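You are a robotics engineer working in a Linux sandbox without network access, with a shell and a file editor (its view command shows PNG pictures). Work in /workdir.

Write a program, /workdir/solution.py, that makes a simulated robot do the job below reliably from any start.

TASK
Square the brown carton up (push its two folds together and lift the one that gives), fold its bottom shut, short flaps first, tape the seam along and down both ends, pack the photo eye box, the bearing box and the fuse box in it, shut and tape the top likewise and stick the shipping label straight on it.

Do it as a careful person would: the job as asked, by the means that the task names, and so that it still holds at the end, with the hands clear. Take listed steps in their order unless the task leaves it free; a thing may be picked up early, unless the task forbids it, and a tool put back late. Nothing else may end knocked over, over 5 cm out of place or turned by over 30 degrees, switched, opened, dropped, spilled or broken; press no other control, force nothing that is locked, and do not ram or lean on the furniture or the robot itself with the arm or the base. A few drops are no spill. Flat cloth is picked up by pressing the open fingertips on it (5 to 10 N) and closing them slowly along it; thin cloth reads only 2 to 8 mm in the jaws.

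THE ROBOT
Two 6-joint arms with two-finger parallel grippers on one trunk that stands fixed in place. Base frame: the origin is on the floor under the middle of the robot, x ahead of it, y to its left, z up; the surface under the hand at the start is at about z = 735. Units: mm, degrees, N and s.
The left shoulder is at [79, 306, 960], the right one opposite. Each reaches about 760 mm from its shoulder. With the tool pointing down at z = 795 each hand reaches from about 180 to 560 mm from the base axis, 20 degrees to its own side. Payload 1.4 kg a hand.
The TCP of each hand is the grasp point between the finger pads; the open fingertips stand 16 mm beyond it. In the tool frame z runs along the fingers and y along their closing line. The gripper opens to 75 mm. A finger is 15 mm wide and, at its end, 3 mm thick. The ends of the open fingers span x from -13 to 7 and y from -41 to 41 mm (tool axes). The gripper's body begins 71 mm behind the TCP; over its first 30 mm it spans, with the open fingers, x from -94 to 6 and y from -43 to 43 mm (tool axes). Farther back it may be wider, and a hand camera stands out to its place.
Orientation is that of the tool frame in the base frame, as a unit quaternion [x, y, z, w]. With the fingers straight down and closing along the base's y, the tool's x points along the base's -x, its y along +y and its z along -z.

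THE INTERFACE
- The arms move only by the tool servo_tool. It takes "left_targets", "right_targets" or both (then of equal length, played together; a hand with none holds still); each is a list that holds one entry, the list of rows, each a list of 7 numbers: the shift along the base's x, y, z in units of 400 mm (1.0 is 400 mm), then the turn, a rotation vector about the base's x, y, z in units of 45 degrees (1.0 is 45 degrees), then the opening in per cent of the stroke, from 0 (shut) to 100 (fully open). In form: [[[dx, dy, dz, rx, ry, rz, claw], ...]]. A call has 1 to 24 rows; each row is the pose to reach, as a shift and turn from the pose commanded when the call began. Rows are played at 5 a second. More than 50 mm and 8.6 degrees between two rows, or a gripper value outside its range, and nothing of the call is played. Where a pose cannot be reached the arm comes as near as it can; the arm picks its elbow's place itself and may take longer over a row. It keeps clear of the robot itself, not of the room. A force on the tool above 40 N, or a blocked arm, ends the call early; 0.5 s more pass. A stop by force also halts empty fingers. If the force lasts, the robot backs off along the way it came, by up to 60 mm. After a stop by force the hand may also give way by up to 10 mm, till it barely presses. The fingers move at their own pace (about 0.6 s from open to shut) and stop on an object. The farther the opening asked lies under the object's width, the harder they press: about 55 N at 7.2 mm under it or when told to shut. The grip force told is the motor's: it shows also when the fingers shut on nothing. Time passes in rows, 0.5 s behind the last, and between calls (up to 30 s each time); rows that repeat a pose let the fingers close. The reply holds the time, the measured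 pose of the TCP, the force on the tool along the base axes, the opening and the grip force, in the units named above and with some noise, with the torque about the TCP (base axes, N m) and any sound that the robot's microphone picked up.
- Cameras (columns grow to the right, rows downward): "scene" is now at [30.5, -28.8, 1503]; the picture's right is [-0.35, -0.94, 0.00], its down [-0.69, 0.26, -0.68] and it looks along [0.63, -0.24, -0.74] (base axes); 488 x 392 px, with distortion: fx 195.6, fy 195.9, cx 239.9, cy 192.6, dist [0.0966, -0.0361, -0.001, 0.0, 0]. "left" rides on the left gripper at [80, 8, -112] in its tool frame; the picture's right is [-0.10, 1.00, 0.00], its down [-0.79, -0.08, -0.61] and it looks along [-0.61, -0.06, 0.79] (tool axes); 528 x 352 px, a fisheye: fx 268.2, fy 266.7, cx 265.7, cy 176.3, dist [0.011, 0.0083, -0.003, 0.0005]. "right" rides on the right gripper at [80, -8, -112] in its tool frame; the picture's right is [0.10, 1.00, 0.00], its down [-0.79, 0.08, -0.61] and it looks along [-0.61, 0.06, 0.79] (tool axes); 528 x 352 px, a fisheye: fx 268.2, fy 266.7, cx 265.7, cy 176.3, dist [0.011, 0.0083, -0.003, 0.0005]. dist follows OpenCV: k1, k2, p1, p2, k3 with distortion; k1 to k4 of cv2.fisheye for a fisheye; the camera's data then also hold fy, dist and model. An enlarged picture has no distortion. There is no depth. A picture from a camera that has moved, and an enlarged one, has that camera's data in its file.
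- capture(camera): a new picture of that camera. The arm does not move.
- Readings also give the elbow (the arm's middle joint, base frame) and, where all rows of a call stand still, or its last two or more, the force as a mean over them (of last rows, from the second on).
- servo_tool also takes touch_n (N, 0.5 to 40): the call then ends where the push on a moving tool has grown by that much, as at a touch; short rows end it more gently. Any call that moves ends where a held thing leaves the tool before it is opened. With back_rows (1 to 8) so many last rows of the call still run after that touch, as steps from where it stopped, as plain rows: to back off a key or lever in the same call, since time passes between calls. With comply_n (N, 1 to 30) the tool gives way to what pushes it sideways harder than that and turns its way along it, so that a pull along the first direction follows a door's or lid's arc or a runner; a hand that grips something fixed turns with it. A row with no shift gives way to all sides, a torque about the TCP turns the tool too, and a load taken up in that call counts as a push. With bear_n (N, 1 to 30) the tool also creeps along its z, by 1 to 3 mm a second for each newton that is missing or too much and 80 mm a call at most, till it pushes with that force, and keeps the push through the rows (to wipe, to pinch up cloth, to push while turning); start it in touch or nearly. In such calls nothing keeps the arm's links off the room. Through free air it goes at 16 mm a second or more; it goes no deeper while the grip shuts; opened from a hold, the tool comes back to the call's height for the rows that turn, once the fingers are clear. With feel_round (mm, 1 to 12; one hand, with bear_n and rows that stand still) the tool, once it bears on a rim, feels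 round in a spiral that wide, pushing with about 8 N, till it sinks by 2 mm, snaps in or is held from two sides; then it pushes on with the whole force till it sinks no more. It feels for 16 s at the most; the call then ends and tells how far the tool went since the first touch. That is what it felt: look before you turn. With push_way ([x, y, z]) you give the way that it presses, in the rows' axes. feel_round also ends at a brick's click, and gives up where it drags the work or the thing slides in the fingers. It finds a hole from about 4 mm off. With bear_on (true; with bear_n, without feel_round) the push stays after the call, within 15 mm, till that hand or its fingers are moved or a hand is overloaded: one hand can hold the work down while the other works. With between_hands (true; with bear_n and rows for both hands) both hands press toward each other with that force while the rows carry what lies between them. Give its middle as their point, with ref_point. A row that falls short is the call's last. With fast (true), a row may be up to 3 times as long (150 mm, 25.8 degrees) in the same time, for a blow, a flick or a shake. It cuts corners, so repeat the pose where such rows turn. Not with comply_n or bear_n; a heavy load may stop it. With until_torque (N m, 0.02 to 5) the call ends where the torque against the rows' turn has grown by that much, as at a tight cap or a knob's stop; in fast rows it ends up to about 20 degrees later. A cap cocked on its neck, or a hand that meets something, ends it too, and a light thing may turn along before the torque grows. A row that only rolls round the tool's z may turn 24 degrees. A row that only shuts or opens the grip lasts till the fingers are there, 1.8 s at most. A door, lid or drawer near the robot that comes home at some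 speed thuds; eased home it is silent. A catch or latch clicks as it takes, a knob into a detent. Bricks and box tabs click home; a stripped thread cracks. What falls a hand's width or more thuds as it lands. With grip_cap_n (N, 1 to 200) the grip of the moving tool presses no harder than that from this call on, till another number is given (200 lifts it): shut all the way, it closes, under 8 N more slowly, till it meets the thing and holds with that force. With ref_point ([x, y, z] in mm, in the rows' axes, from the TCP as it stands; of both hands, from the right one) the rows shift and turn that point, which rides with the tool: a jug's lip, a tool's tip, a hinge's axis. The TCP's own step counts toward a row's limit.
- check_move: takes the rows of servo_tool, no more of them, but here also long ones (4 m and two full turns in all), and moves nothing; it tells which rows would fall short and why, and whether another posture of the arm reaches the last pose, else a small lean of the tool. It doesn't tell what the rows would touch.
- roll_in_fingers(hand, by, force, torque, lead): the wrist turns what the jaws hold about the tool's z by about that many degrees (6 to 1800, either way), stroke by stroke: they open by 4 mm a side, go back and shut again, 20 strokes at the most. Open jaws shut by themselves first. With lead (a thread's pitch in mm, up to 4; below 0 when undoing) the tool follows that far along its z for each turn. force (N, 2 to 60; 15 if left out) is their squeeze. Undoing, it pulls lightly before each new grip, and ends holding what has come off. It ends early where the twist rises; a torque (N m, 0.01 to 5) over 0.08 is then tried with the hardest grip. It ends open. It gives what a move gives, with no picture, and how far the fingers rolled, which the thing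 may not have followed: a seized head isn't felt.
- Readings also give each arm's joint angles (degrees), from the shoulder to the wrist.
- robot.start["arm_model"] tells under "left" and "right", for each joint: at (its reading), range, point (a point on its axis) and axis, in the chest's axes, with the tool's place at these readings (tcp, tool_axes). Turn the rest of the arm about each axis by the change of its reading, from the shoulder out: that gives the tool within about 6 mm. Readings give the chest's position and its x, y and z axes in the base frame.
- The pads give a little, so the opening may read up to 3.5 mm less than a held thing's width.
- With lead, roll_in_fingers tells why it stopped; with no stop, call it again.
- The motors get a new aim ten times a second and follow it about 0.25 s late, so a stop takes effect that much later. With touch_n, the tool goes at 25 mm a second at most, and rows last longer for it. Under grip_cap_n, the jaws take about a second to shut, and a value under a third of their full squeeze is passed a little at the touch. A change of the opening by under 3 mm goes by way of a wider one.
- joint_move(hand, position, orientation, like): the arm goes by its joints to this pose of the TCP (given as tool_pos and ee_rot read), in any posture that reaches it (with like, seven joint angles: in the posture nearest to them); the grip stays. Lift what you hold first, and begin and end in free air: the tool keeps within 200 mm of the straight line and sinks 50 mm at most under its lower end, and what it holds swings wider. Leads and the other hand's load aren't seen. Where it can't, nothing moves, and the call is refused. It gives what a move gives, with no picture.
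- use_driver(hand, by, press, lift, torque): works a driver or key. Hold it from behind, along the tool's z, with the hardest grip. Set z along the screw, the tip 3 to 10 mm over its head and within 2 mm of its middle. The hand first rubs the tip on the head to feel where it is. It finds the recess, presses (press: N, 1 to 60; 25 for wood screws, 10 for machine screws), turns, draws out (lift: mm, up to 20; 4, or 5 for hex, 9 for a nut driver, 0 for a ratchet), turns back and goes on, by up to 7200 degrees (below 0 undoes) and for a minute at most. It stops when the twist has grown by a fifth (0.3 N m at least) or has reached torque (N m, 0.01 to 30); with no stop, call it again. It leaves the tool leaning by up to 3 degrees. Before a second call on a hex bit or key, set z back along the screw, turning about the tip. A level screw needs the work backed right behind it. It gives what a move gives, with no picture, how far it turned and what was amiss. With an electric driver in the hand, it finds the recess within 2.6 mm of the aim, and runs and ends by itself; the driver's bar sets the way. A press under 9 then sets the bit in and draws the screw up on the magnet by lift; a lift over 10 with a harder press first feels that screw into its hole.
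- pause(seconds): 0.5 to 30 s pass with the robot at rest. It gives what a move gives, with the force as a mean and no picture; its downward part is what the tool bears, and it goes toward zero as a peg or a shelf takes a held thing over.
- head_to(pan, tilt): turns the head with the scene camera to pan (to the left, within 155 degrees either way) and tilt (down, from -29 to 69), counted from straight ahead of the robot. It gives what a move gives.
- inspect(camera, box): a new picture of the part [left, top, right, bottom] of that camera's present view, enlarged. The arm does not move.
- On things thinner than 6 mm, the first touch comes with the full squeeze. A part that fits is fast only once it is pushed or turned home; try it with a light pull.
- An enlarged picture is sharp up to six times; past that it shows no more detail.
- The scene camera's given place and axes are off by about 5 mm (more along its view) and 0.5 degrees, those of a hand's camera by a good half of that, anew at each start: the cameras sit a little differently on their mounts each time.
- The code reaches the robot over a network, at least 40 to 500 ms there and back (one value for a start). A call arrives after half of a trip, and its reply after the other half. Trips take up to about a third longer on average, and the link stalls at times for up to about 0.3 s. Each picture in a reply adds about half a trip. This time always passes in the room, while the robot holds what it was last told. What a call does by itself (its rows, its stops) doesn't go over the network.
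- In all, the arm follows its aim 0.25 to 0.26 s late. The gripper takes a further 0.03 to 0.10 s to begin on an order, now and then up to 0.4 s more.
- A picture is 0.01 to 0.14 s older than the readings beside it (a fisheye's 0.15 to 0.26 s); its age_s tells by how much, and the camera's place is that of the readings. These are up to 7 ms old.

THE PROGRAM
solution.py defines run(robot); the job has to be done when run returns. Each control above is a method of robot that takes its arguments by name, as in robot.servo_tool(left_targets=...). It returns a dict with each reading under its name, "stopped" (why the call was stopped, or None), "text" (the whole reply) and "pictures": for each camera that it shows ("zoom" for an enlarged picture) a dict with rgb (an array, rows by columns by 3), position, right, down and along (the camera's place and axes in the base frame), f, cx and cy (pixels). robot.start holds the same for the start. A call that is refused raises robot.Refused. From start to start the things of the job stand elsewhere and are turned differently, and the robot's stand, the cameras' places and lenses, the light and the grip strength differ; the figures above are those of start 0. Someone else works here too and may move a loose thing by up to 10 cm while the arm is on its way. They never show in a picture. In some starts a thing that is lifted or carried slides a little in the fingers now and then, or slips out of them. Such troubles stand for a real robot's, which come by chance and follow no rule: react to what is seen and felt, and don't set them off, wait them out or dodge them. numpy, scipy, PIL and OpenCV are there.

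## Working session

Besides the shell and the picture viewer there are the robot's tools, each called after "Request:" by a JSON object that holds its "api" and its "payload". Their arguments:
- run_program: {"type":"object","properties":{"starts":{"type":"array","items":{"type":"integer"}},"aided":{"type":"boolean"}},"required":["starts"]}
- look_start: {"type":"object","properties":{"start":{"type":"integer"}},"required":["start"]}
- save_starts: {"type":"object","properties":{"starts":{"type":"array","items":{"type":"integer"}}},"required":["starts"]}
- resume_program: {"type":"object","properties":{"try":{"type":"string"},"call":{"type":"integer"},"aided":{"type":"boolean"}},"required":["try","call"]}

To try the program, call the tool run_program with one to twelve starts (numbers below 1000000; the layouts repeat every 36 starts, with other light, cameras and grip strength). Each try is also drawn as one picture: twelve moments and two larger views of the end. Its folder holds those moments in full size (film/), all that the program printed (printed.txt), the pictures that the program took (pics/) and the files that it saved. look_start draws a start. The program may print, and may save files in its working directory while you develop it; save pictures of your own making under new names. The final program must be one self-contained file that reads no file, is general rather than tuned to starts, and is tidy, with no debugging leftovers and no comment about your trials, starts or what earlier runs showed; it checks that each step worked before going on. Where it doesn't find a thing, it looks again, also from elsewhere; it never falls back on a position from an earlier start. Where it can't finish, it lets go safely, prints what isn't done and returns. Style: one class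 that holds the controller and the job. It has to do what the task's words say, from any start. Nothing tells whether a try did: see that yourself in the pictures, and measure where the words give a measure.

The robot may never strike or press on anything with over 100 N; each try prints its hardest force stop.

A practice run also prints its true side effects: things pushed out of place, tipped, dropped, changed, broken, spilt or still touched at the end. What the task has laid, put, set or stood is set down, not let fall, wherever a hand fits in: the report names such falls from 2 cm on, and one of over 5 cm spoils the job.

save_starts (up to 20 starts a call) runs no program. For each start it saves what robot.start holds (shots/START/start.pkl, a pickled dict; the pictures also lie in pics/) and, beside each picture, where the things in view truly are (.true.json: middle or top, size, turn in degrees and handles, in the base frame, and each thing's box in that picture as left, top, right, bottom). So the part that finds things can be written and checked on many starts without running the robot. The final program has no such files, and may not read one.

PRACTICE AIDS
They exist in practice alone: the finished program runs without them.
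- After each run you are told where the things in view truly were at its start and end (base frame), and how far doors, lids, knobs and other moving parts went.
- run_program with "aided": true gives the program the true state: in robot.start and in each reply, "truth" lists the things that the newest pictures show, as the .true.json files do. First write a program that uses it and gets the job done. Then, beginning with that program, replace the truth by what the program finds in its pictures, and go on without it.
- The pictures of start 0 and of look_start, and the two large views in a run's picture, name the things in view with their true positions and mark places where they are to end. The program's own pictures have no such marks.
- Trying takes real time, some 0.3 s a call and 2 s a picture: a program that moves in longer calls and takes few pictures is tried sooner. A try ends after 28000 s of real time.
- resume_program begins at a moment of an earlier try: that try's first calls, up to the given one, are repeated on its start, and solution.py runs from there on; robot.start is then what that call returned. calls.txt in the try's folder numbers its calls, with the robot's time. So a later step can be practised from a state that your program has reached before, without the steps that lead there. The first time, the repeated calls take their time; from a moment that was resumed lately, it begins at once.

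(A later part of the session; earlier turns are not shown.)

```bash
cd /workdir && cat mk.sh && ./mk.sh && wc -l solution.py src/*.py && ls
```

```text
#!/bin/bash
# mk.sh [upto] [try call]  -> development build;  mk.sh final -> clean build
if [ "$1" = final ]; then cat src/*.py > solution.py; exit; fi
R=None; [ -n "$2" ] && R="('$2', $3)"
(echo "import os; os.environ['OPENBLAS_NUM_THREADS']='1'"; cat src/*.py; echo "UPTO, RESUME = ${1:-99}, $R"; cat harness.py; [ -n "$X" ] && cat $X) > solution.py; python -m py_compile solution.py && echo built
built
  2191 solution.py
   158 src/a_geo.py
   186 src/b_see.py
   149 src/c_shapes.py
   457 src/d_ways.py
   290 src/e_arms.py
   232 src/f_look.py
   455 src/g_job.py
   155 src/h_pack.py
  4273 total
L.py
__pycache__
a1.py
a10.py
a2.py
a3.py
a4.py
a5.py
a6.py
a7.py
a8.py
a8b.py
a9.py
c1.py
c2.py
c3.py
c4.py
c5.py
c6.py
c7.py
c8.py
cams.pkl
dev.py
dry.py
e1.py
e2.py
e3.py
e4.py
ed.py
hand.pkl
harness.py
kin.py
kin0.py
last.sh
layouts.pkl
lg.sh
lib0.py
lib1.py
lib2.py
lib2_.py
lib3.py
mk.sh
mk_old.sh
mont.py
p1.py
p2.py
p3.py
pics
runs
shots
sim.py
smoke.py
solution.py
src
src_039
src_040
src_042
start0
sum.py
t.py
t1.py
t2.py
t3.py
t4.py
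t5.py
t6.py
tb.py
v
vis0.py
x1.py
x_body.py
x_hold.py
x_twice.py
```

Request:
{"api": "run_program", "payload": {"starts": [28,34,12,11,27,3,4,16,19,26,32,1], "aided": true}}

```text
start 28: the program ran to its end; ended at 1046 s after 437 calls; force stops 0; side effects: none; picture: runs/045_start28/film.png
truly, at the start (base frame, mm): brown carton middle [411.0, -125.0, 737.0], turned -90.0 degrees; photo eye box middle [493.0, 99.0, 754.0], turned -95.0 degrees; brown carton inside top [366.0, -125.0, 813.0], turned -90.0 degrees; bearing box middle [540.0, 239.0, 750.0], turned 59.0 degrees; fuse box middle [364.0, 247.0, 748.0], turned 115.0 degrees; shipping label middle [586.0, 125.0, 810.0], turned -90.0 degrees; brown carton left bottom flap middle [326.0, -90.0, 743.0], turned to 0.0 degrees (shut 90.0, open 0.0); brown carton front bottom flap middle [322.0, -125.0, 737.0], turned to 0.0 degrees (shut 90.0, open 0.0); brown carton left wall middle [411.0, -90.0, 743.0], turned to 2.0 degrees (shut 90.0, open 0.0); brown carton back bottom flap middle [322.0, -275.0, 746.0], turned to 0.0 degrees (shut 90.0, open 0.0); brown carton left top flap middle [496.0, -90.0, 743.0], turned to 0.0 degrees (shut 90.0, open 0.0); brown carton back wall middle [411.0, -275.0, 746.0], turned to 178.0 degrees (shut 90.0, open 0.0); brown carton front top flap middle [500.0, -125.0, 737.0], turned to 0.0 degrees (shut 90.0, open 0.0); brown carton back top flap middle [500.0, -275.0, 746.0], turned to 0.0 degrees (shut 90.0, open 0.0); label feeder middle [612.0, 125.0, 772.0], turned -90.0 degrees
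truly, at the end (base frame, mm): brown carton middle [414.0, 11.0, 787.0], turned 14.0 degrees; fuse box middle [474.0, -85.0, 755.0], turned -166.0 degrees; shipping label middle [442.0, -91.0, 840.0], turned -76.0 degrees
truly, parts that move: brown carton left bottom flap turns from 90 (shut) to 0 (open) degrees: 0 at the start, 0 to 154.2 on the way, 89.7 at the end; brown carton front bottom flap turns from 90 (shut) to 0 (open) degrees: 0 at the start, 0 to 90.4 on the way, 90 at the end; brown carton left wall turns from 90 (shut) to 0 (open) degrees: 2 at the start, 2 to 135 on the way, 87.9 at the end; brown carton back bottom flap turns from 90 (shut) to 0 (open) degrees: 0 at the start, 0 to 90.4 on the way, 90 at the end; brown carton left top flap turns from 90 (shut) to 0 (open) degrees: 0 at the start, -1.5 to 144.4 on the way, 89.9 at the end; brown carton back wall turns from 90 (shut) to 0 (open) degrees: 178 at the start, 45 to 178 on the way, 92.1 at the end; brown carton front top flap turns from 90 (shut) to 0 (open) degrees: 0 at the start, -2.2 to 90.3 on the way, 90.3 at the end; brown carton back top flap turns from 90 (shut) to 0 (open) degrees: 0 at the start, -1 to 90.4 on the way, 90.1 at the end

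start 34: the program ran to its end; ended at 1640 s after 689 calls; force stops 1, the hardest at 40 N; side effects: bearing box was let fall 2 cm into its place; picture: runs/045_start34/film.png
truly, at the start (base frame, mm): photo eye box middle [428.0, -16.0, 754.0], turned 96.0 degrees; brown carton inside top [490.0, -225.0, 813.0], turned -105.0 degrees; bearing box middle [478.0, 148.0, 750.0], turned -20.0 degrees; fuse box middle [516.0, 15.0, 748.0], turned -83.0 degrees; shipping label middle [745.0, -81.0, 810.0], turned -57.0 degrees; brown carton back bottom flap middle [408.0, -358.0, 746.0], turned to 0.0 degrees (shut 90.0, open 0.0); brown carton front bottom flap middle [447.0, -213.0, 737.0], turned to 0.0 degrees (shut 90.0, open 0.0); brown carton left bottom flap middle [460.0, -180.0, 743.0], turned to 0.0 degrees (shut 90.0, open 0.0); brown carton right bottom flap middle [402.0, -393.0, 739.0], turned to -0.0 degrees (shut 90.0, open 0.0); brown carton back wall middle [494.0, -381.0, 746.0], turned to 178.0 degrees (shut 90.0, open 0.0); brown carton left wall middle [542.0, -203.0, 743.0], turned to 2.0 degrees (shut 90.0, open 0.0); brown carton back top flap middle [579.0, -405.0, 746.0], turned to 0.0 degrees (shut 90.0, open 0.0); brown carton left top flap middle [624.0, -225.0, 743.0], turned to 0.0 degrees (shut 90.0, open 0.0); brown carton front top flap middle [618.0, -260.0, 737.0], turned to 0.0 degrees (shut 90.0, open 0.0)
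truly, at the end (base frame, mm): brown carton middle [474.0, -243.0, 787.0], turned 179.0 degrees; fuse box middle [504.0, -198.0, 773.0], turned -4.0 degrees; shipping label middle [476.0, -134.0, 840.0], turned -91.0 degrees
truly, parts that move: brown carton back bottom flap turns from 90 (shut) to 0 (open) degrees: 0 at the start, -1.1 to 90.4 on the way, 90 at the end; brown carton front bottom flap turns from 90 (shut) to 0 (open) degrees: 0 at the start, 0 to 90.5 on the way, 90 at the end; brown carton left bottom flap turns from 90 (shut) to 0 (open) degrees: 0 at the start, 0 to 164.8 on the way, 89.7 at the end; brown carton right bottom flap turns from 90 (shut) to 0 (open) degrees: -0 at the start, -0 to 155.1 on the way, 89.7 at the end; brown carton back wall turns from 90 (shut) to 0 (open) degrees: 178 at the start, 45 to 178 on the way, 92.6 at the end; brown carton left wall turns from 90 (shut) to 0 (open) degrees: 2 at the start, 2 to 135 on the way, 87.4 at the end; brown carton back top flap turns from 90 (shut) to 0 (open) degrees: 0 at the start, -4.8 to 90.3 on the way, 90.2 at the end; brown carton left top flap turns from 90 (shut) to 0 (open) degrees: 0 at the start, -7.7 to 156.2 on the way, 92.5 at the end

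start 12: the program ran to its end; ended at 1286 s after 464 calls; force stops 0; side effects: none; picture: runs/045_start12/film.png
truly, at the start (base frame, mm): brown carton middle [414.0, -122.0, 737.0], turned -64.0 degrees; photo eye box middle [414.0, 97.0, 754.0], turned 81.0 degrees; brown carton inside top [374.0, -142.0, 813.0], turned -64.0 degrees; bearing box middle [511.0, 66.0, 750.0], turned 27.0 degrees; fuse box middle [587.0, 240.0, 748.0], turned -88.0 degrees; shipping label middle [624.0, 86.0, 810.0], turned -107.0 degrees; brown carton left bottom flap middle [322.0, -128.0, 743.0], turned to 0.0 degrees (shut 90.0, open 0.0); brown carton front bottom flap middle [334.0, -162.0, 737.0], turned to 0.0 degrees (shut 90.0, open 0.0); brown carton left wall middle [398.0, -91.0, 743.0], turned to 2.0 degrees (shut 90.0, open 0.0); brown carton left top flap middle [474.0, -53.0, 743.0], turned to 0.0 degrees (shut 90.0, open 0.0); brown carton back bottom flap middle [401.0, -296.0, 746.0], turned to 0.0 degrees (shut 90.0, open 0.0); brown carton front top flap middle [493.0, -83.0, 737.0], turned to 0.0 degrees (shut 90.0, open 0.0); brown carton back wall middle [480.0, -257.0, 746.0], turned to 178.0 degrees (shut 90.0, open 0.0); brown carton back top flap middle [560.0, -217.0, 746.0], turned to 0.0 degrees (shut 90.0, open 0.0); label feeder middle [649.0, 79.0, 772.0], turned -107.0 degrees
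truly, at the end (base frame, mm): brown carton middle [446.0, -137.0, 787.0], turned -165.0 degrees; fuse box middle [471.0, -85.0, 755.0], turned 15.0 degrees; shipping label middle [431.0, -92.0, 840.0], turned -75.0 degrees
truly, parts that move: brown carton left bottom flap turns from 90 (shut) to 0 (open) degrees: 0 at the start, 0 to 153.9 on the way, 89.7 at the end; brown carton front bottom flap turns from 90 (shut) to 0 (open) degrees: 0 at the start, 0 to 90.4 on the way, 90 at the end; brown carton left wall turns from 90 (shut) to 0 (open) degrees: 2 at the start, 2 to 135 on the way, 87.6 at the end; brown carton left top flap turns from 90 (shut) to 0 (open) degrees: 0 at the start, 0 to 150.8 on the way, 91.5 at the end; brown carton back bottom flap turns from 90 (shut) to 0 (open) degrees: 0 at the start, -1.1 to 90.4 on the way, 90 at the end; brown carton front top flap turns from 90 (shut) to 0 (open) degrees: 0 at the start, -0.2 to 90.4 on the way, 90.3 at the end; brown carton back wall turns from 90 (shut) to 0 (open) degrees: 178 at the start, 45 to 178 on the way, 92.4 at the end; brown carton back top flap turns from 90 (shut) to 0 (open) degrees: 0 at the start, -2.1 to 90.4 on the way, 90.2 at the end

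start 11: the program ran to its end; ended at 1455 s after 592 calls; force stops 1, the hardest at 40 N; side effects: fuse pack is still touched; picture: runs/045_start11/film.png
truly, at the start (base frame, mm): brown carton middle [370.0, -177.0, 737.0], turned -83.0 degrees; photo eye box middle [385.0, 137.0, 754.0], turned -153.0 degrees; brown carton inside top [325.0, -182.0, 813.0], turned -83.0 degrees; bearing box middle [571.0, -79.0, 750.0], turned -49.0 degrees; fuse box middle [414.0, 38.0, 748.0], turned 56.0 degrees; shipping label middle [564.0, 47.0, 810.0], turned -98.0 degrees; brown carton front bottom flap middle [282.0, -187.0, 737.0], turned to 0.0 degrees (shut 90.0, open 0.0); brown carton left bottom flap middle [281.0, -151.0, 743.0], turned to 0.0 degrees (shut 90.0, open 0.0); brown carton back bottom flap middle [299.0, -336.0, 746.0], turned to 0.0 degrees (shut 90.0, open 0.0); brown carton left wall middle [366.0, -142.0, 743.0], turned to 2.0 degrees (shut 90.0, open 0.0); brown carton back wall middle [387.0, -325.0, 746.0], turned to 178.0 degrees (shut 90.0, open 0.0); brown carton front top flap middle [458.0, -166.0, 737.0], turned to 0.0 degrees (shut 90.0, open 0.0); brown carton left top flap middle [450.0, -132.0, 743.0], turned to 0.0 degrees (shut 90.0, open 0.0); brown carton back top flap middle [475.0, -315.0, 746.0], turned to 0.0 degrees (shut 90.0, open 0.0)
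truly, at the end (base frame, mm): brown carton middle [359.0, 21.0, 787.0], turned -5.0 degrees; photo eye box middle [356.0, -20.0, 761.0], turned 174.0 degrees; brown carton inside top [352.0, -56.0, 743.0], turned -5.0 degrees; bearing box middle [321.0, -91.0, 757.0], turned -5.0 degrees; fuse box middle [134.0, 512.0, 1016.0], turned 76.0 degrees; shipping label middle [564.0, 47.0, 810.0], turned -98.0 degrees
truly, parts that move: brown carton front bottom flap turns from 90 (shut) to 0 (open) degrees: 0 at the start, 0 to 90.7 on the way, 90.3 at the end; brown carton left bottom flap turns from 90 (shut) to 0 (open) degrees: 0 at the start, 0 to 154.9 on the way, 90 at the end; brown carton back bottom flap turns from 90 (shut) to 0 (open) degrees: 0 at the start, -0.1 to 90.7 on the way, 90 at the end; brown carton left wall turns from 90 (shut) to 0 (open) degrees: 2 at the start, 2 to 135 on the way, 90 at the end; brown carton back wall turns from 90 (shut) to 0 (open) degrees: 178 at the start, 45 to 178 on the way, 90 at the end; brown carton front top flap turns from 90 (shut) to 0 (open) degrees: 0 at the start, -4.2 to 4 on the way, 0.2 at the end; brown carton left top flap turns from 90 (shut) to 0 (open) degrees: 0 at the start, 0 to 4.2 on the way, 1.1 at the end; brown carton back top flap turns from 90 (shut) to 0 (open) degrees: 0 at the start, -2 to 4.3 on the way, 0.8 at the end
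Stopped: a pose was out of reach. Not done: pack the fuse box; fold the short flaps of the top; fold the long flaps and tape the seam of the top; put the tape gun back; lay the label on; press the label on

start 27: the program ran to its end; ended at 903 s after 332 calls; force stops 1, the hardest at 40 N; side effects: none; picture: runs/045_start27/film.png
truly, at the start (base frame, mm): brown carton middle [432.0, -274.0, 737.0], turned -119.0 degrees; photo eye box middle [357.0, -40.0, 754.0], turned 31.0 degrees; brown carton inside top [393.0, -252.0, 813.0], turned -119.0 degrees; bearing box middle [600.0, -176.0, 750.0], turned -123.0 degrees; fuse box middle [335.0, 65.0, 748.0], turned -19.0 degrees; shipping label middle [463.0, 0.0, 810.0], turned -87.0 degrees; brown carton back bottom flap middle [281.0, -361.0, 746.0], turned to 0.0 degrees (shut 90.0, open 0.0); brown carton front bottom flap middle [354.0, -230.0, 737.0], turned to 0.0 degrees (shut 90.0, open 0.0); brown carton back wall middle [358.0, -404.0, 746.0], turned to 178.0 degrees (shut 90.0, open 0.0); brown carton left bottom flap middle [375.0, -201.0, 743.0], turned to 0.0 degrees (shut 90.0, open 0.0); brown carton left wall middle [449.0, -243.0, 743.0], turned to 2.0 degrees (shut 90.0, open 0.0); brown carton back top flap middle [436.0, -448.0, 746.0], turned to 0.0 degrees (shut 90.0, open 0.0); brown carton front top flap middle [509.0, -317.0, 737.0], turned to 0.0 degrees (shut 90.0, open 0.0); brown carton left top flap middle [523.0, -285.0, 743.0], turned to 0.0 degrees (shut 90.0, open 0.0); label feeder middle [489.0, 2.0, 772.0], turned -87.0 degrees; red tape gun middle [411.0, -658.0, 764.0], turned -3.0 degrees
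truly, at the end (base frame, mm): brown carton middle [437.0, -75.0, 861.0], turned -172.0 degrees; photo eye box middle [390.0, 164.0, 754.0], turned -107.0 degrees; brown carton inside top [448.0, -151.0, 906.0], turned -172.0 degrees; bearing box middle [293.0, 183.0, 750.0], turned -94.0 degrees; fuse box middle [504.0, 165.0, 748.0], turned -2.0 degrees; shipping label middle [464.0, 0.0, 810.0], turned -87.0 degrees; brown carton right bottom flap middle [340.0, -166.0, 946.0], turned to 8.3 degrees (shut 90.0, open 0.0); red tape gun middle [411.0, -658.0, 764.0], turned -3.0 degrees; brown carton right wall middle [335.0, -167.0, 861.0], turned to 88.0 degrees (shut 90.0, open 0.0)
truly, parts that move: brown carton back bottom flap turns from 90 (shut) to 0 (open) degrees: 0 at the start, -1.5 to 1.6 on the way, 1.3 at the end; brown carton front bottom flap turns from 90 (shut) to 0 (open) degrees: 0 at the start, -1.9 to 2.7 on the way, 1.4 at the end; brown carton back wall turns from 90 (shut) to 0 (open) degrees: 178 at the start, 45 to 178 on the way, 92 at the end; brown carton left bottom flap turns from 90 (shut) to 0 (open) degrees: 0 at the start, 0 to 77.2 on the way, 61.5 at the end; brown carton left wall turns from 90 (shut) to 0 (open) degrees: 2 at the start, 2 to 135 on the way, 88 at the end; brown carton back top flap turns from 90 (shut) to 0 (open) degrees: 0 at the start, -9.2 to 17.6 on the way, 4.5 at the end; brown carton front top flap turns from 90 (shut) to 0 (open) degrees: 0 at the start, -13.1 to 2.6 on the way, 1.1 at the end; brown carton left top flap turns from 90 (shut) to 0 (open) degrees: 0 at the start, -0.6 to 14.5 on the way, 0.2 at the end
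Stopped: the long flaps do not shut. Not done: fold the long flaps and tape the seam of the bottom; lay it on end; set it upright; pack the photo eye box; pack the bearing box; pack the fuse box; fold the short flaps of the top; fold the long flaps and tape the seam of the top; put the tape gun back; lay the label on; press the label on

start 3: the program ran to its end; ended at 1364 s after 557 calls; force stops 0; side effects: none; picture: runs/045_start3/film.png
truly, at the start (base frame, mm): brown carton middle [487.0, -222.0, 737.0], turned -78.0 degrees; photo eye box middle [314.0, -3.0, 754.0], turned -90.0 degrees; brown carton inside top [443.0, -231.0, 813.0], turned -78.0 degrees; bearing box middle [404.0, -13.0, 750.0], turned -138.0 degrees; fuse box middle [547.0, 15.0, 748.0], turned 91.0 degrees; shipping label middle [638.0, -34.0, 810.0], turned -92.0 degrees; brown carton left bottom flap middle [397.0, -205.0, 743.0], turned to 0.0 degrees (shut 90.0, open 0.0); brown carton front bottom flap middle [400.0, -240.0, 737.0], turned to 0.0 degrees (shut 90.0, open 0.0); brown carton left wall middle [480.0, -188.0, 743.0], turned to 2.0 degrees (shut 90.0, open 0.0); brown carton back bottom flap middle [430.0, -387.0, 746.0], turned to 0.0 degrees (shut 90.0, open 0.0); brown carton back wall middle [517.0, -369.0, 746.0], turned to 178.0 degrees (shut 90.0, open 0.0); brown carton left top flap middle [563.0, -171.0, 743.0], turned to 0.0 degrees (shut 90.0, open 0.0); brown carton front top flap middle [574.0, -204.0, 737.0], turned to 0.0 degrees (shut 90.0, open 0.0); label feeder middle [664.0, -35.0, 772.0], turned -92.0 degrees; brown carton back top flap middle [604.0, -351.0, 746.0], turned to 0.0 degrees (shut 90.0, open 0.0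)
truly, at the end (base frame, mm): brown carton middle [476.0, -216.0, 787.0], turned -25.0 degrees; photo eye box middle [462.0, -252.0, 761.0], turned 152.0 degrees; bearing box middle [402.0, -307.0, 757.0], turned 66.0 degrees; fuse box middle [472.0, -330.0, 755.0], turned 156.0 degrees; shipping label middle [432.0, -311.0, 840.0], turned -115.0 degrees
truly, parts that move: brown carton left bottom flap turns from 90 (shut) to 0 (open) degrees: 0 at the start, 0 to 153.6 on the way, 89.7 at the end; brown carton front bottom flap turns from 90 (shut) to 0 (open) degrees: 0 at the start, 0 to 90.5 on the way, 90 at the end; brown carton left wall turns from 90 (shut) to 0 (open) degrees: 2 at the start, 2 to 135 on the way, 88.7 at the end; brown carton back bottom flap turns from 90 (shut) to 0 (open) degrees: 0 at the start, 0 to 90.6 on the way, 90 at the end; brown carton back wall turns from 90 (shut) to 0 (open) degrees: 178 at the start, 45 to 178 on the way, 91.3 at the end; brown carton left top flap turns from 90 (shut) to 0 (open) degrees: 0 at the start, 0 to 156 on the way, 93.8 at the end; brown carton front top flap turns from 90 (shut) to 0 (open) degrees: 0 at the start, -1.2 to 90.5 on the way, 90.3 at the end; brown carton back top flap turns from 90 (shut) to 0 (open) degrees: 0 at the start, 0 to 90.6 on the way, 90.1 at the end

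start 4: the program ran to its end; ended at 1346 s after 568 calls; force stops 0; side effects: none; picture: runs/045_start4/film.png
truly, at the start (base frame, mm): brown carton middle [483.0, -238.0, 737.0], turned -92.0 degrees; photo eye box middle [459.0, -36.0, 754.0], turned 130.0 degrees; brown carton inside top [438.0, -236.0, 813.0], turned -92.0 degrees; bearing box middle [617.0, 7.0, 750.0], turned -5.0 degrees; fuse box middle [641.0, 113.0, 748.0], turned 56.0 degrees; shipping label middle [745.0, -105.0, 810.0], turned -71.0 degrees; brown carton front bottom flap middle [394.0, -234.0, 737.0], turned to 0.0 degrees (shut 90.0, open 0.0); brown carton back bottom flap middle [388.0, -384.0, 746.0], turned to 0.0 degrees (shut 90.0, open 0.0); brown carton left bottom flap middle [399.0, -200.0, 743.0], turned to 0.0 degrees (shut 90.0, open 0.0); brown carton left wall middle [484.0, -203.0, 743.0], turned to 2.0 degrees (shut 90.0, open 0.0); brown carton back wall middle [477.0, -388.0, 746.0], turned to 178.0 degrees (shut 90.0, open 0.0); brown carton front top flap middle [572.0, -241.0, 737.0], turned to 0.0 degrees (shut 90.0, open 0.0); brown carton left top flap middle [569.0, -206.0, 743.0], turned to 0.0 degrees (shut 90.0, open 0.0); brown carton back top flap middle [566.0, -391.0, 746.0], turned to 0.0 degrees (shut 90.0, open 0.0)
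truly, at the end (base frame, mm): brown carton middle [463.0, -104.0, 787.0], turned -3.0 degrees; fuse box middle [507.0, -214.0, 769.0], turned -3.0 degrees; shipping label middle [463.0, -149.0, 840.0], turned -92.0 degrees
truly, parts that move: brown carton front bottom flap turns from 90 (shut) to 0 (open) degrees: 0 at the start, -0.6 to 90.4 on the way, 90 at the end; brown carton back bottom flap turns from 90 (shut) to 0 (open) degrees: 0 at the start, 0 to 90.4 on the way, 90 at the end; brown carton left bottom flap turns from 90 (shut) to 0 (open) degrees: 0 at the start, 0 to 155.7 on the way, 89.7 at the end; brown carton left wall turns from 90 (shut) to 0 (open) degrees: 2 at the start, 2 to 135 on the way, 87.5 at the end; brown carton back wall turns from 90 (shut) to 0 (open) degrees: 178 at the start, 45 to 178 on the way, 92.5 at the end; brown carton front top flap turns from 90 (shut) to 0 (open) degrees: 0 at the start, -1.3 to 90.3 on the way, 90.3 at the end; brown carton left top flap turns from 90 (shut) to 0 (open) degrees: 0 at the start, -0.6 to 153.1 on the way, 90 at the end; brown carton back top flap turns from 90 (shut) to 0 (open) degrees: 0 at the start, 0 to 90.4 on the way, 90.1 at the end

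start 16: the program ran to its end; ended at 1369 s after 547 calls; force stops 0; side effects: none; picture: runs/045_start16/film.png
truly, at the start (base frame, mm): brown carton middle [361.0, -275.0, 737.0], turned -90.0 degrees; photo eye box middle [262.0, -6.0, 754.0], turned 115.0 degrees; brown carton inside top [316.0, -275.0, 813.0], turned -90.0 degrees; bearing box middle [524.0, -127.0, 750.0], turned 85.0 degrees; fuse box middle [412.0, 126.0, 748.0], turned -152.0 degrees; shipping label middle [536.0, -25.0, 810.0], turned -90.0 degrees; brown carton left bottom flap middle [276.0, -240.0, 743.0], turned to 0.0 degrees (shut 90.0, open 0.0); brown carton front bottom flap middle [272.0, -275.0, 737.0], turned to 0.0 degrees (shut 90.0, open 0.0); brown carton left wall middle [361.0, -240.0, 743.0], turned to 2.0 degrees (shut 90.0, open 0.0); brown carton back bottom flap middle [272.0, -425.0, 746.0], turned to 0.0 degrees (shut 90.0, open 0.0); brown carton left top flap middle [446.0, -240.0, 743.0], turned to 0.0 degrees (shut 90.0, open 0.0); brown carton front top flap middle [450.0, -275.0, 737.0], turned to 0.0 degrees (shut 90.0, open 0.0); brown carton back wall middle [361.0, -425.0, 746.0], turned to 178.0 degrees (shut 90.0, open 0.0); brown carton back top flap middle [450.0, -425.0, 746.0], turned to 0.0 degrees (shut 90.0, open 0.0); label feeder middle [562.0, -25.0, 772.0], turned -90.0 degrees
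truly, at the end (base frame, mm): brown carton middle [480.0, -257.0, 787.0], turned 177.0 degrees; fuse box middle [519.0, -212.0, 755.0], turned 178.0 degrees; shipping label middle [476.0, -210.0, 840.0], turned -93.0 degrees
truly, parts that move: brown carton left bottom flap turns from 90 (shut) to 0 (open) degrees: 0 at the start, 0 to 157.3 on the way, 89.7 at the end; brown carton front bottom flap turns from 90 (shut) to 0 (open) degrees: 0 at the start, 0 to 90.4 on the way, 90 at the end; brown carton left wall turns from 90 (shut) to 0 (open) degrees: 2 at the start, 2 to 135 on the way, 87.5 at the end; brown carton back bottom flap turns from 90 (shut) to 0 (open) degrees: 0 at the start, -0.3 to 90.4 on the way, 90 at the end; brown carton left top flap turns from 90 (shut) to 0 (open) degrees: 0 at the start, -4.5 to 153 on the way, 92.5 at the end; brown carton front top flap turns from 90 (shut) to 0 (open) degrees: 0 at the start, 0 to 90.4 on the way, 90.3 at the end; brown carton back wall turns from 90 (shut) to 0 (open) degrees: 178 at the start, 45 to 178 on the way, 92.5 at the end; brown carton back top flap turns from 90 (shut) to 0 (open) degrees: 0 at the start, -5 to 90.4 on the way, 90.2 at the end

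start 19: the program ran to its end; ended at 764 s after 309 calls; force stops 0; side effects: none; picture: runs/045_start19/film.png
truly, at the start (base frame, mm): brown carton middle [478.0, -260.0, 737.0], turned 13.0 degrees; photo eye box middle [410.0, 181.0, 754.0], turned 29.0 degrees; brown carton inside top [488.0, -304.0, 813.0], turned 13.0 degrees; bearing box middle [590.0, 278.0, 750.0], turned -66.0 degrees; fuse box middle [510.0, 47.0, 748.0], turned 91.0 degrees; shipping label middle [607.0, 51.0, 810.0], turned -104.0 degrees; brown carton left top flap middle [425.0, -185.0, 743.0], turned to 0.0 degrees (shut 90.0, open 0.0); brown carton left wall middle [444.0, -268.0, 743.0], turned to 2.0 degrees (shut 90.0, open 0.0); brown carton front top flap middle [458.0, -174.0, 737.0], turned to 0.0 degrees (shut 90.0, open 0.0); brown carton left bottom flap middle [463.0, -351.0, 743.0], turned to 0.0 degrees (shut 90.0, open 0.0); brown carton front bottom flap middle [498.0, -347.0, 737.0], turned to 0.0 degrees (shut 90.0, open 0.0); brown carton back top flap middle [604.0, -140.0, 746.0], turned to 0.0 degrees (shut 90.0, open 0.0); brown carton back wall middle [624.0, -227.0, 746.0], turned to 178.0 degrees (shut 90.0, open 0.0); brown carton back bottom flap middle [644.0, -313.0, 746.0], turned to 0.0 degrees (shut 90.0, open 0.0); brown carton right top flap middle [639.0, -136.0, 739.0], turned to -0.0 degrees (shut 90.0, open 0.0)
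truly, at the end (base frame, mm): brown carton middle [466.0, -71.0, 861.0], turned 169.0 degrees; photo eye box middle [410.0, 181.0, 754.0], turned 29.0 degrees; brown carton inside top [452.0, -146.0, 906.0], turned 169.0 degrees; bearing box middle [588.0, 286.0, 750.0], turned -72.0 degrees; fuse box middle [516.0, 142.0, 748.0], turned 85.0 degrees; shipping label middle [607.0, 51.0, 810.0], turned -104.0 degrees
truly, parts that move: brown carton left top flap turns from 90 (shut) to 0 (open) degrees: 0 at the start, 0 to 12.8 on the way, 1.2 at the end; brown carton left wall turns from 90 (shut) to 0 (open) degrees: 2 at the start, 2 to 135 on the way, 87.4 at the end; brown carton front top flap turns from 90 (shut) to 0 (open) degrees: 0 at the start, -5.7 to 1.6 on the way, -1 at the end; brown carton left bottom flap turns from 90 (shut) to 0 (open) degrees: 0 at the start, 0 to 157.7 on the way, 93.4 at the end; brown carton front bottom flap turns from 90 (shut) to 0 (open) degrees: 0 at the start, 0 to 90.4 on the way, 90.4 at the end; brown carton back top flap turns from 90 (shut) to 0 (open) degrees: 0 at the start, -7.9 to 3.5 on the way, 1.1 at the end; brown carton back wall turns from 90 (shut) to 0 (open) degrees: 178 at the start, 45 to 178 on the way, 92.6 at the end; brown carton back bottom flap turns from 90 (shut) to 0 (open) degrees: 0 at the start, 0 to 90.4 on the way, 89.9 at the end
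Stopped: not found: tape gun. Not done: fold the long flaps and tape the seam of the bottom; lay it on end; set it upright; pack the photo eye box; pack the bearing box; pack the fuse box; fold the short flaps of the top; fold the long flaps and tape the seam of the top; put the tape gun back; lay the label on; press the label on

start 26: the program ran to its end; ended at 650 s after 257 calls; force stops 4, the hardest at 40 N; side effects: none; picture: runs/045_start26/film.png
truly, at the start (base frame, mm): brown carton middle [456.0, -352.0, 737.0], turned -130.0 degrees; photo eye box middle [324.0, -170.0, 754.0], turned 18.0 degrees; brown carton inside top [421.0, -324.0, 813.0], turned -130.0 degrees; bearing box middle [379.0, 21.0, 750.0], turned 11.0 degrees; fuse box middle [323.0, 140.0, 748.0], turned -145.0 degrees; shipping label middle [489.0, -15.0, 810.0], turned -95.0 degrees; brown carton back bottom flap middle [291.0, -410.0, 746.0], turned to 0.0 degrees (shut 90.0, open 0.0); brown carton front bottom flap middle [388.0, -295.0, 737.0], turned to 0.0 degrees (shut 90.0, open 0.0); brown carton left bottom flap middle [413.0, -271.0, 743.0], turned to 0.0 degrees (shut 90.0, open 0.0); brown carton back wall middle [359.0, -467.0, 746.0], turned to 178.0 degrees (shut 90.0, open 0.0); brown carton left wall middle [478.0, -325.0, 743.0], turned to 2.0 degrees (shut 90.0, open 0.0); brown carton back top flap middle [427.0, -524.0, 746.0], turned to 0.0 degrees (shut 90.0, open 0.0); brown carton front top flap middle [524.0, -410.0, 737.0], turned to 0.0 degrees (shut 90.0, open 0.0); brown carton left top flap middle [543.0, -380.0, 743.0], turned to 0.0 degrees (shut 90.0, open 0.0); label feeder middle [515.0, -17.0, 772.0], turned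 -95.0 degrees
truly, at the end (base frame, mm): brown carton middle [328.0, -129.0, 737.0], turned -129.0 degrees; photo eye box middle [433.0, 197.0, 754.0], turned 81.0 degrees; bearing box middle [533.0, 173.0, 750.0], turned 9.0 degrees; fuse box middle [323.0, 140.0, 748.0], turned -145.0 degrees; shipping label middle [492.0, -17.0, 810.0], turned -95.0 degrees; brown carton right top flap middle [324.0, -267.0, 814.0], turned to -1.1 degrees (shut 90.0, open 0.0); brown carton right wall middle [259.0, -213.0, 814.0], turned to 92.3 degrees (shut 90.0, open 0.0); brown carton right bottom flap middle [193.0, -159.0, 814.0], turned to -0.0 degrees (shut 90.0, open 0.0)
truly, parts that move: brown carton back bottom flap turns from 90 (shut) to 0 (open) degrees: 0 at the start, 0 to 0 on the way, 0 at the end; brown carton front bottom flap turns from 90 (shut) to 0 (open) degrees: 0 at the start, 0 to 1.3 on the way, 0.8 at the end; brown carton left bottom flap turns from 90 (shut) to 0 (open) degrees: 0 at the start, 0 to 1 on the way, 0.9 at the end; brown carton back wall turns from 90 (shut) to 0 (open) degrees: 178 at the start, 45 to 178 on the way, 87.7 at the end; brown carton left wall turns from 90 (shut) to 0 (open) degrees: 2 at the start, 2 to 135 on the way, 92.4 at the end; brown carton back top flap turns from 90 (shut) to 0 (open) degrees: 0 at the start, -10.4 to 0.5 on the way, -0.9 at the end; brown carton front top flap turns from 90 (shut) to 0 (open) degrees: 0 at the start, -0.4 to 1.3 on the way, 1.3 at the end; brown carton left top flap turns from 90 (shut) to 0 (open) degrees: 0 at the start, 0 to 16.1 on the way, 5.5 at the end
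Stopped: the right hand has no way there. Not done: stand it bottom up; fold the short flaps of the bottom; fold the long flaps and tape the seam of the bottom; lay it on end; set it upright; pack the photo eye box; pack the bearing box; pack the fuse box; fold the short flaps of the top; fold the long flaps and tape the seam of the top; put the tape gun back; lay the label on; press the label on

start 32: the program ran to its end; ended at 1143 s after 489 calls; force stops 0; side effects: bearing box was let fall 2 cm into its place; picture: runs/045_start32/film.png
truly, at the start (base frame, mm): brown carton middle [411.0, -275.0, 737.0], turned -90.0 degrees; photo eye box middle [285.0, -68.0, 754.0], turned -164.0 degrees; brown carton inside top [366.0, -275.0, 813.0], turned -90.0 degrees; bearing box middle [382.0, -27.0, 750.0], turned 89.0 degrees; fuse box middle [584.0, -193.0, 748.0], turned 122.0 degrees; shipping label middle [586.0, -25.0, 810.0], turned -90.0 degrees; brown carton back bottom flap middle [322.0, -425.0, 746.0], turned to 0.0 degrees (shut 90.0, open 0.0); brown carton front bottom flap middle [322.0, -275.0, 737.0], turned to 0.0 degrees (shut 90.0, open 0.0); brown carton back wall middle [411.0, -425.0, 746.0], turned to 178.0 degrees (shut 90.0, open 0.0); brown carton left bottom flap middle [326.0, -240.0, 743.0], turned to 0.0 degrees (shut 90.0, open 0.0); brown carton left wall middle [411.0, -240.0, 743.0], turned to 2.0 degrees (shut 90.0, open 0.0); brown carton back top flap middle [500.0, -425.0, 746.0], turned to 0.0 degrees (shut 90.0, open 0.0); brown carton front top flap middle [500.0, -275.0, 737.0], turned to 0.0 degrees (shut 90.0, open 0.0); brown carton left top flap middle [496.0, -240.0, 743.0], turned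 to 0.0 degrees (shut 90.0, open 0.0); red tape gun middle [440.0, -686.0, 764.0], turned 10.0 degrees
truly, at the end (base frame, mm): brown carton middle [457.0, -103.0, 787.0], turned -2.0 degrees; fuse box middle [494.0, -212.0, 755.0], turned -3.0 degrees; shipping label middle [456.0, -147.0, 840.0], turned -92.0 degrees
truly, parts that move: brown carton back bottom flap turns from 90 (shut) to 0 (open) degrees: 0 at the start, 0 to 90.8 on the way, 90 at the end; brown carton front bottom flap turns from 90 (shut) to 0 (open) degrees: 0 at the start, -0.4 to 90.6 on the way, 90 at the end; brown carton back wall turns from 90 (shut) to 0 (open) degrees: 178 at the start, 45 to 178 on the way, 91.1 at the end; brown carton left bottom flap turns from 90 (shut) to 0 (open) degrees: 0 at the start, 0 to 155 on the way, 89.7 at the end; brown carton left wall turns from 90 (shut) to 0 (open) degrees: 2 at the start, 2 to 135 on the way, 88.9 at the end; brown carton back top flap turns from 90 (shut) to 0 (open) degrees: 0 at the start, -0.1 to 90.5 on the way, 90.2 at the end; brown carton front top flap turns from 90 (shut) to 0 (open) degrees: 0 at the start, -3.6 to 90.5 on the way, 90.4 at the end; brown carton left top flap turns from 90 (shut) to 0 (open) degrees: 0 at the start, -1.5 to 154.7 on the way, 93.6 at the end

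start 1: the program ran to its end; ended at 1227 s after 426 calls; force stops 0; side effects: none; picture: runs/045_start1/film.png
truly, at the start (base frame, mm): brown carton middle [337.0, -237.0, 737.0], turned -68.0 degrees; photo eye box middle [316.0, 56.0, 754.0], turned -19.0 degrees; brown carton inside top [296.0, -254.0, 813.0], turned -68.0 degrees; bearing box middle [434.0, 218.0, 750.0], turned 107.0 degrees; fuse box middle [563.0, -106.0, 748.0], turned -180.0 degrees; shipping label middle [568.0, 33.0, 810.0], turned -68.0 degrees; brown carton left wall middle [324.0, -204.0, 743.0], turned to 2.0 degrees (shut 90.0, open 0.0); brown carton front bottom flap middle [255.0, -270.0, 737.0], turned to 0.0 degrees (shut 90.0, open 0.0); brown carton back wall middle [394.0, -375.0, 746.0], turned to 178.0 degrees (shut 90.0, open 0.0); brown carton front top flap middle [420.0, -203.0, 737.0], turned to 0.0 degrees (shut 90.0, open 0.0); brown carton left bottom flap middle [245.0, -236.0, 743.0], turned to 0.0 degrees (shut 90.0, open 0.0); brown carton left top flap middle [403.0, -172.0, 743.0], turned to 0.0 degrees (shut 90.0, open 0.0); brown carton back bottom flap middle [312.0, -409.0, 746.0], turned to 0.0 degrees (shut 90.0, open 0.0); brown carton back top flap middle [476.0, -342.0, 746.0], turned to 0.0 degrees (shut 90.0, open 0.0); carton leaflet middle [652.0, -434.0, 868.0], turned -89.0 degrees; label feeder middle [592.0, 43.0, 772.0], turned -68.0 degrees
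truly, at the end (base frame, mm): brown carton middle [437.0, -63.0, 787.0], turned 4.0 degrees; bearing box middle [422.0, -184.0, 756.0], turned 94.0 degrees; fuse box middle [483.0, -169.0, 755.0], turned -176.0 degrees; shipping label middle [440.0, -112.0, 840.0], turned -87.0 degrees; red tape gun middle [372.0, -627.0, 764.0], turned 2.0 degrees
truly, parts that move: brown carton left wall turns from 90 (shut) to 0 (open) degrees: 2 at the start, 2 to 135 on the way, 87.5 at the end; brown carton front bottom flap turns from 90 (shut) to 0 (open) degrees: 0 at the start, -0.7 to 90.4 on the way, 90 at the end; brown carton back wall turns from 90 (shut) to 0 (open) degrees: 178 at the start, 45 to 178 on the way, 92.5 at the end; brown carton front top flap turns from 90 (shut) to 0 (open) degrees: 0 at the start, -4 to 90.4 on the way, 90.4 at the end; brown carton left bottom flap turns from 90 (shut) to 0 (open) degrees: 0 at the start, 0 to 153.8 on the way, 89.7 at the end; brown carton left top flap turns from 90 (shut) to 0 (open) degrees: 0 at the start, -0.7 to 155.4 on the way, 93.3 at the end; brown carton back bottom flap turns from 90 (shut) to 0 (open) degrees: 0 at the start, 0 to 90.4 on the way, 90 at the end; brown carton back top flap turns from 90 (shut) to 0 (open) degrees: 0 at the start, -4.2 to 90.4 on the way, 90 at the end
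```

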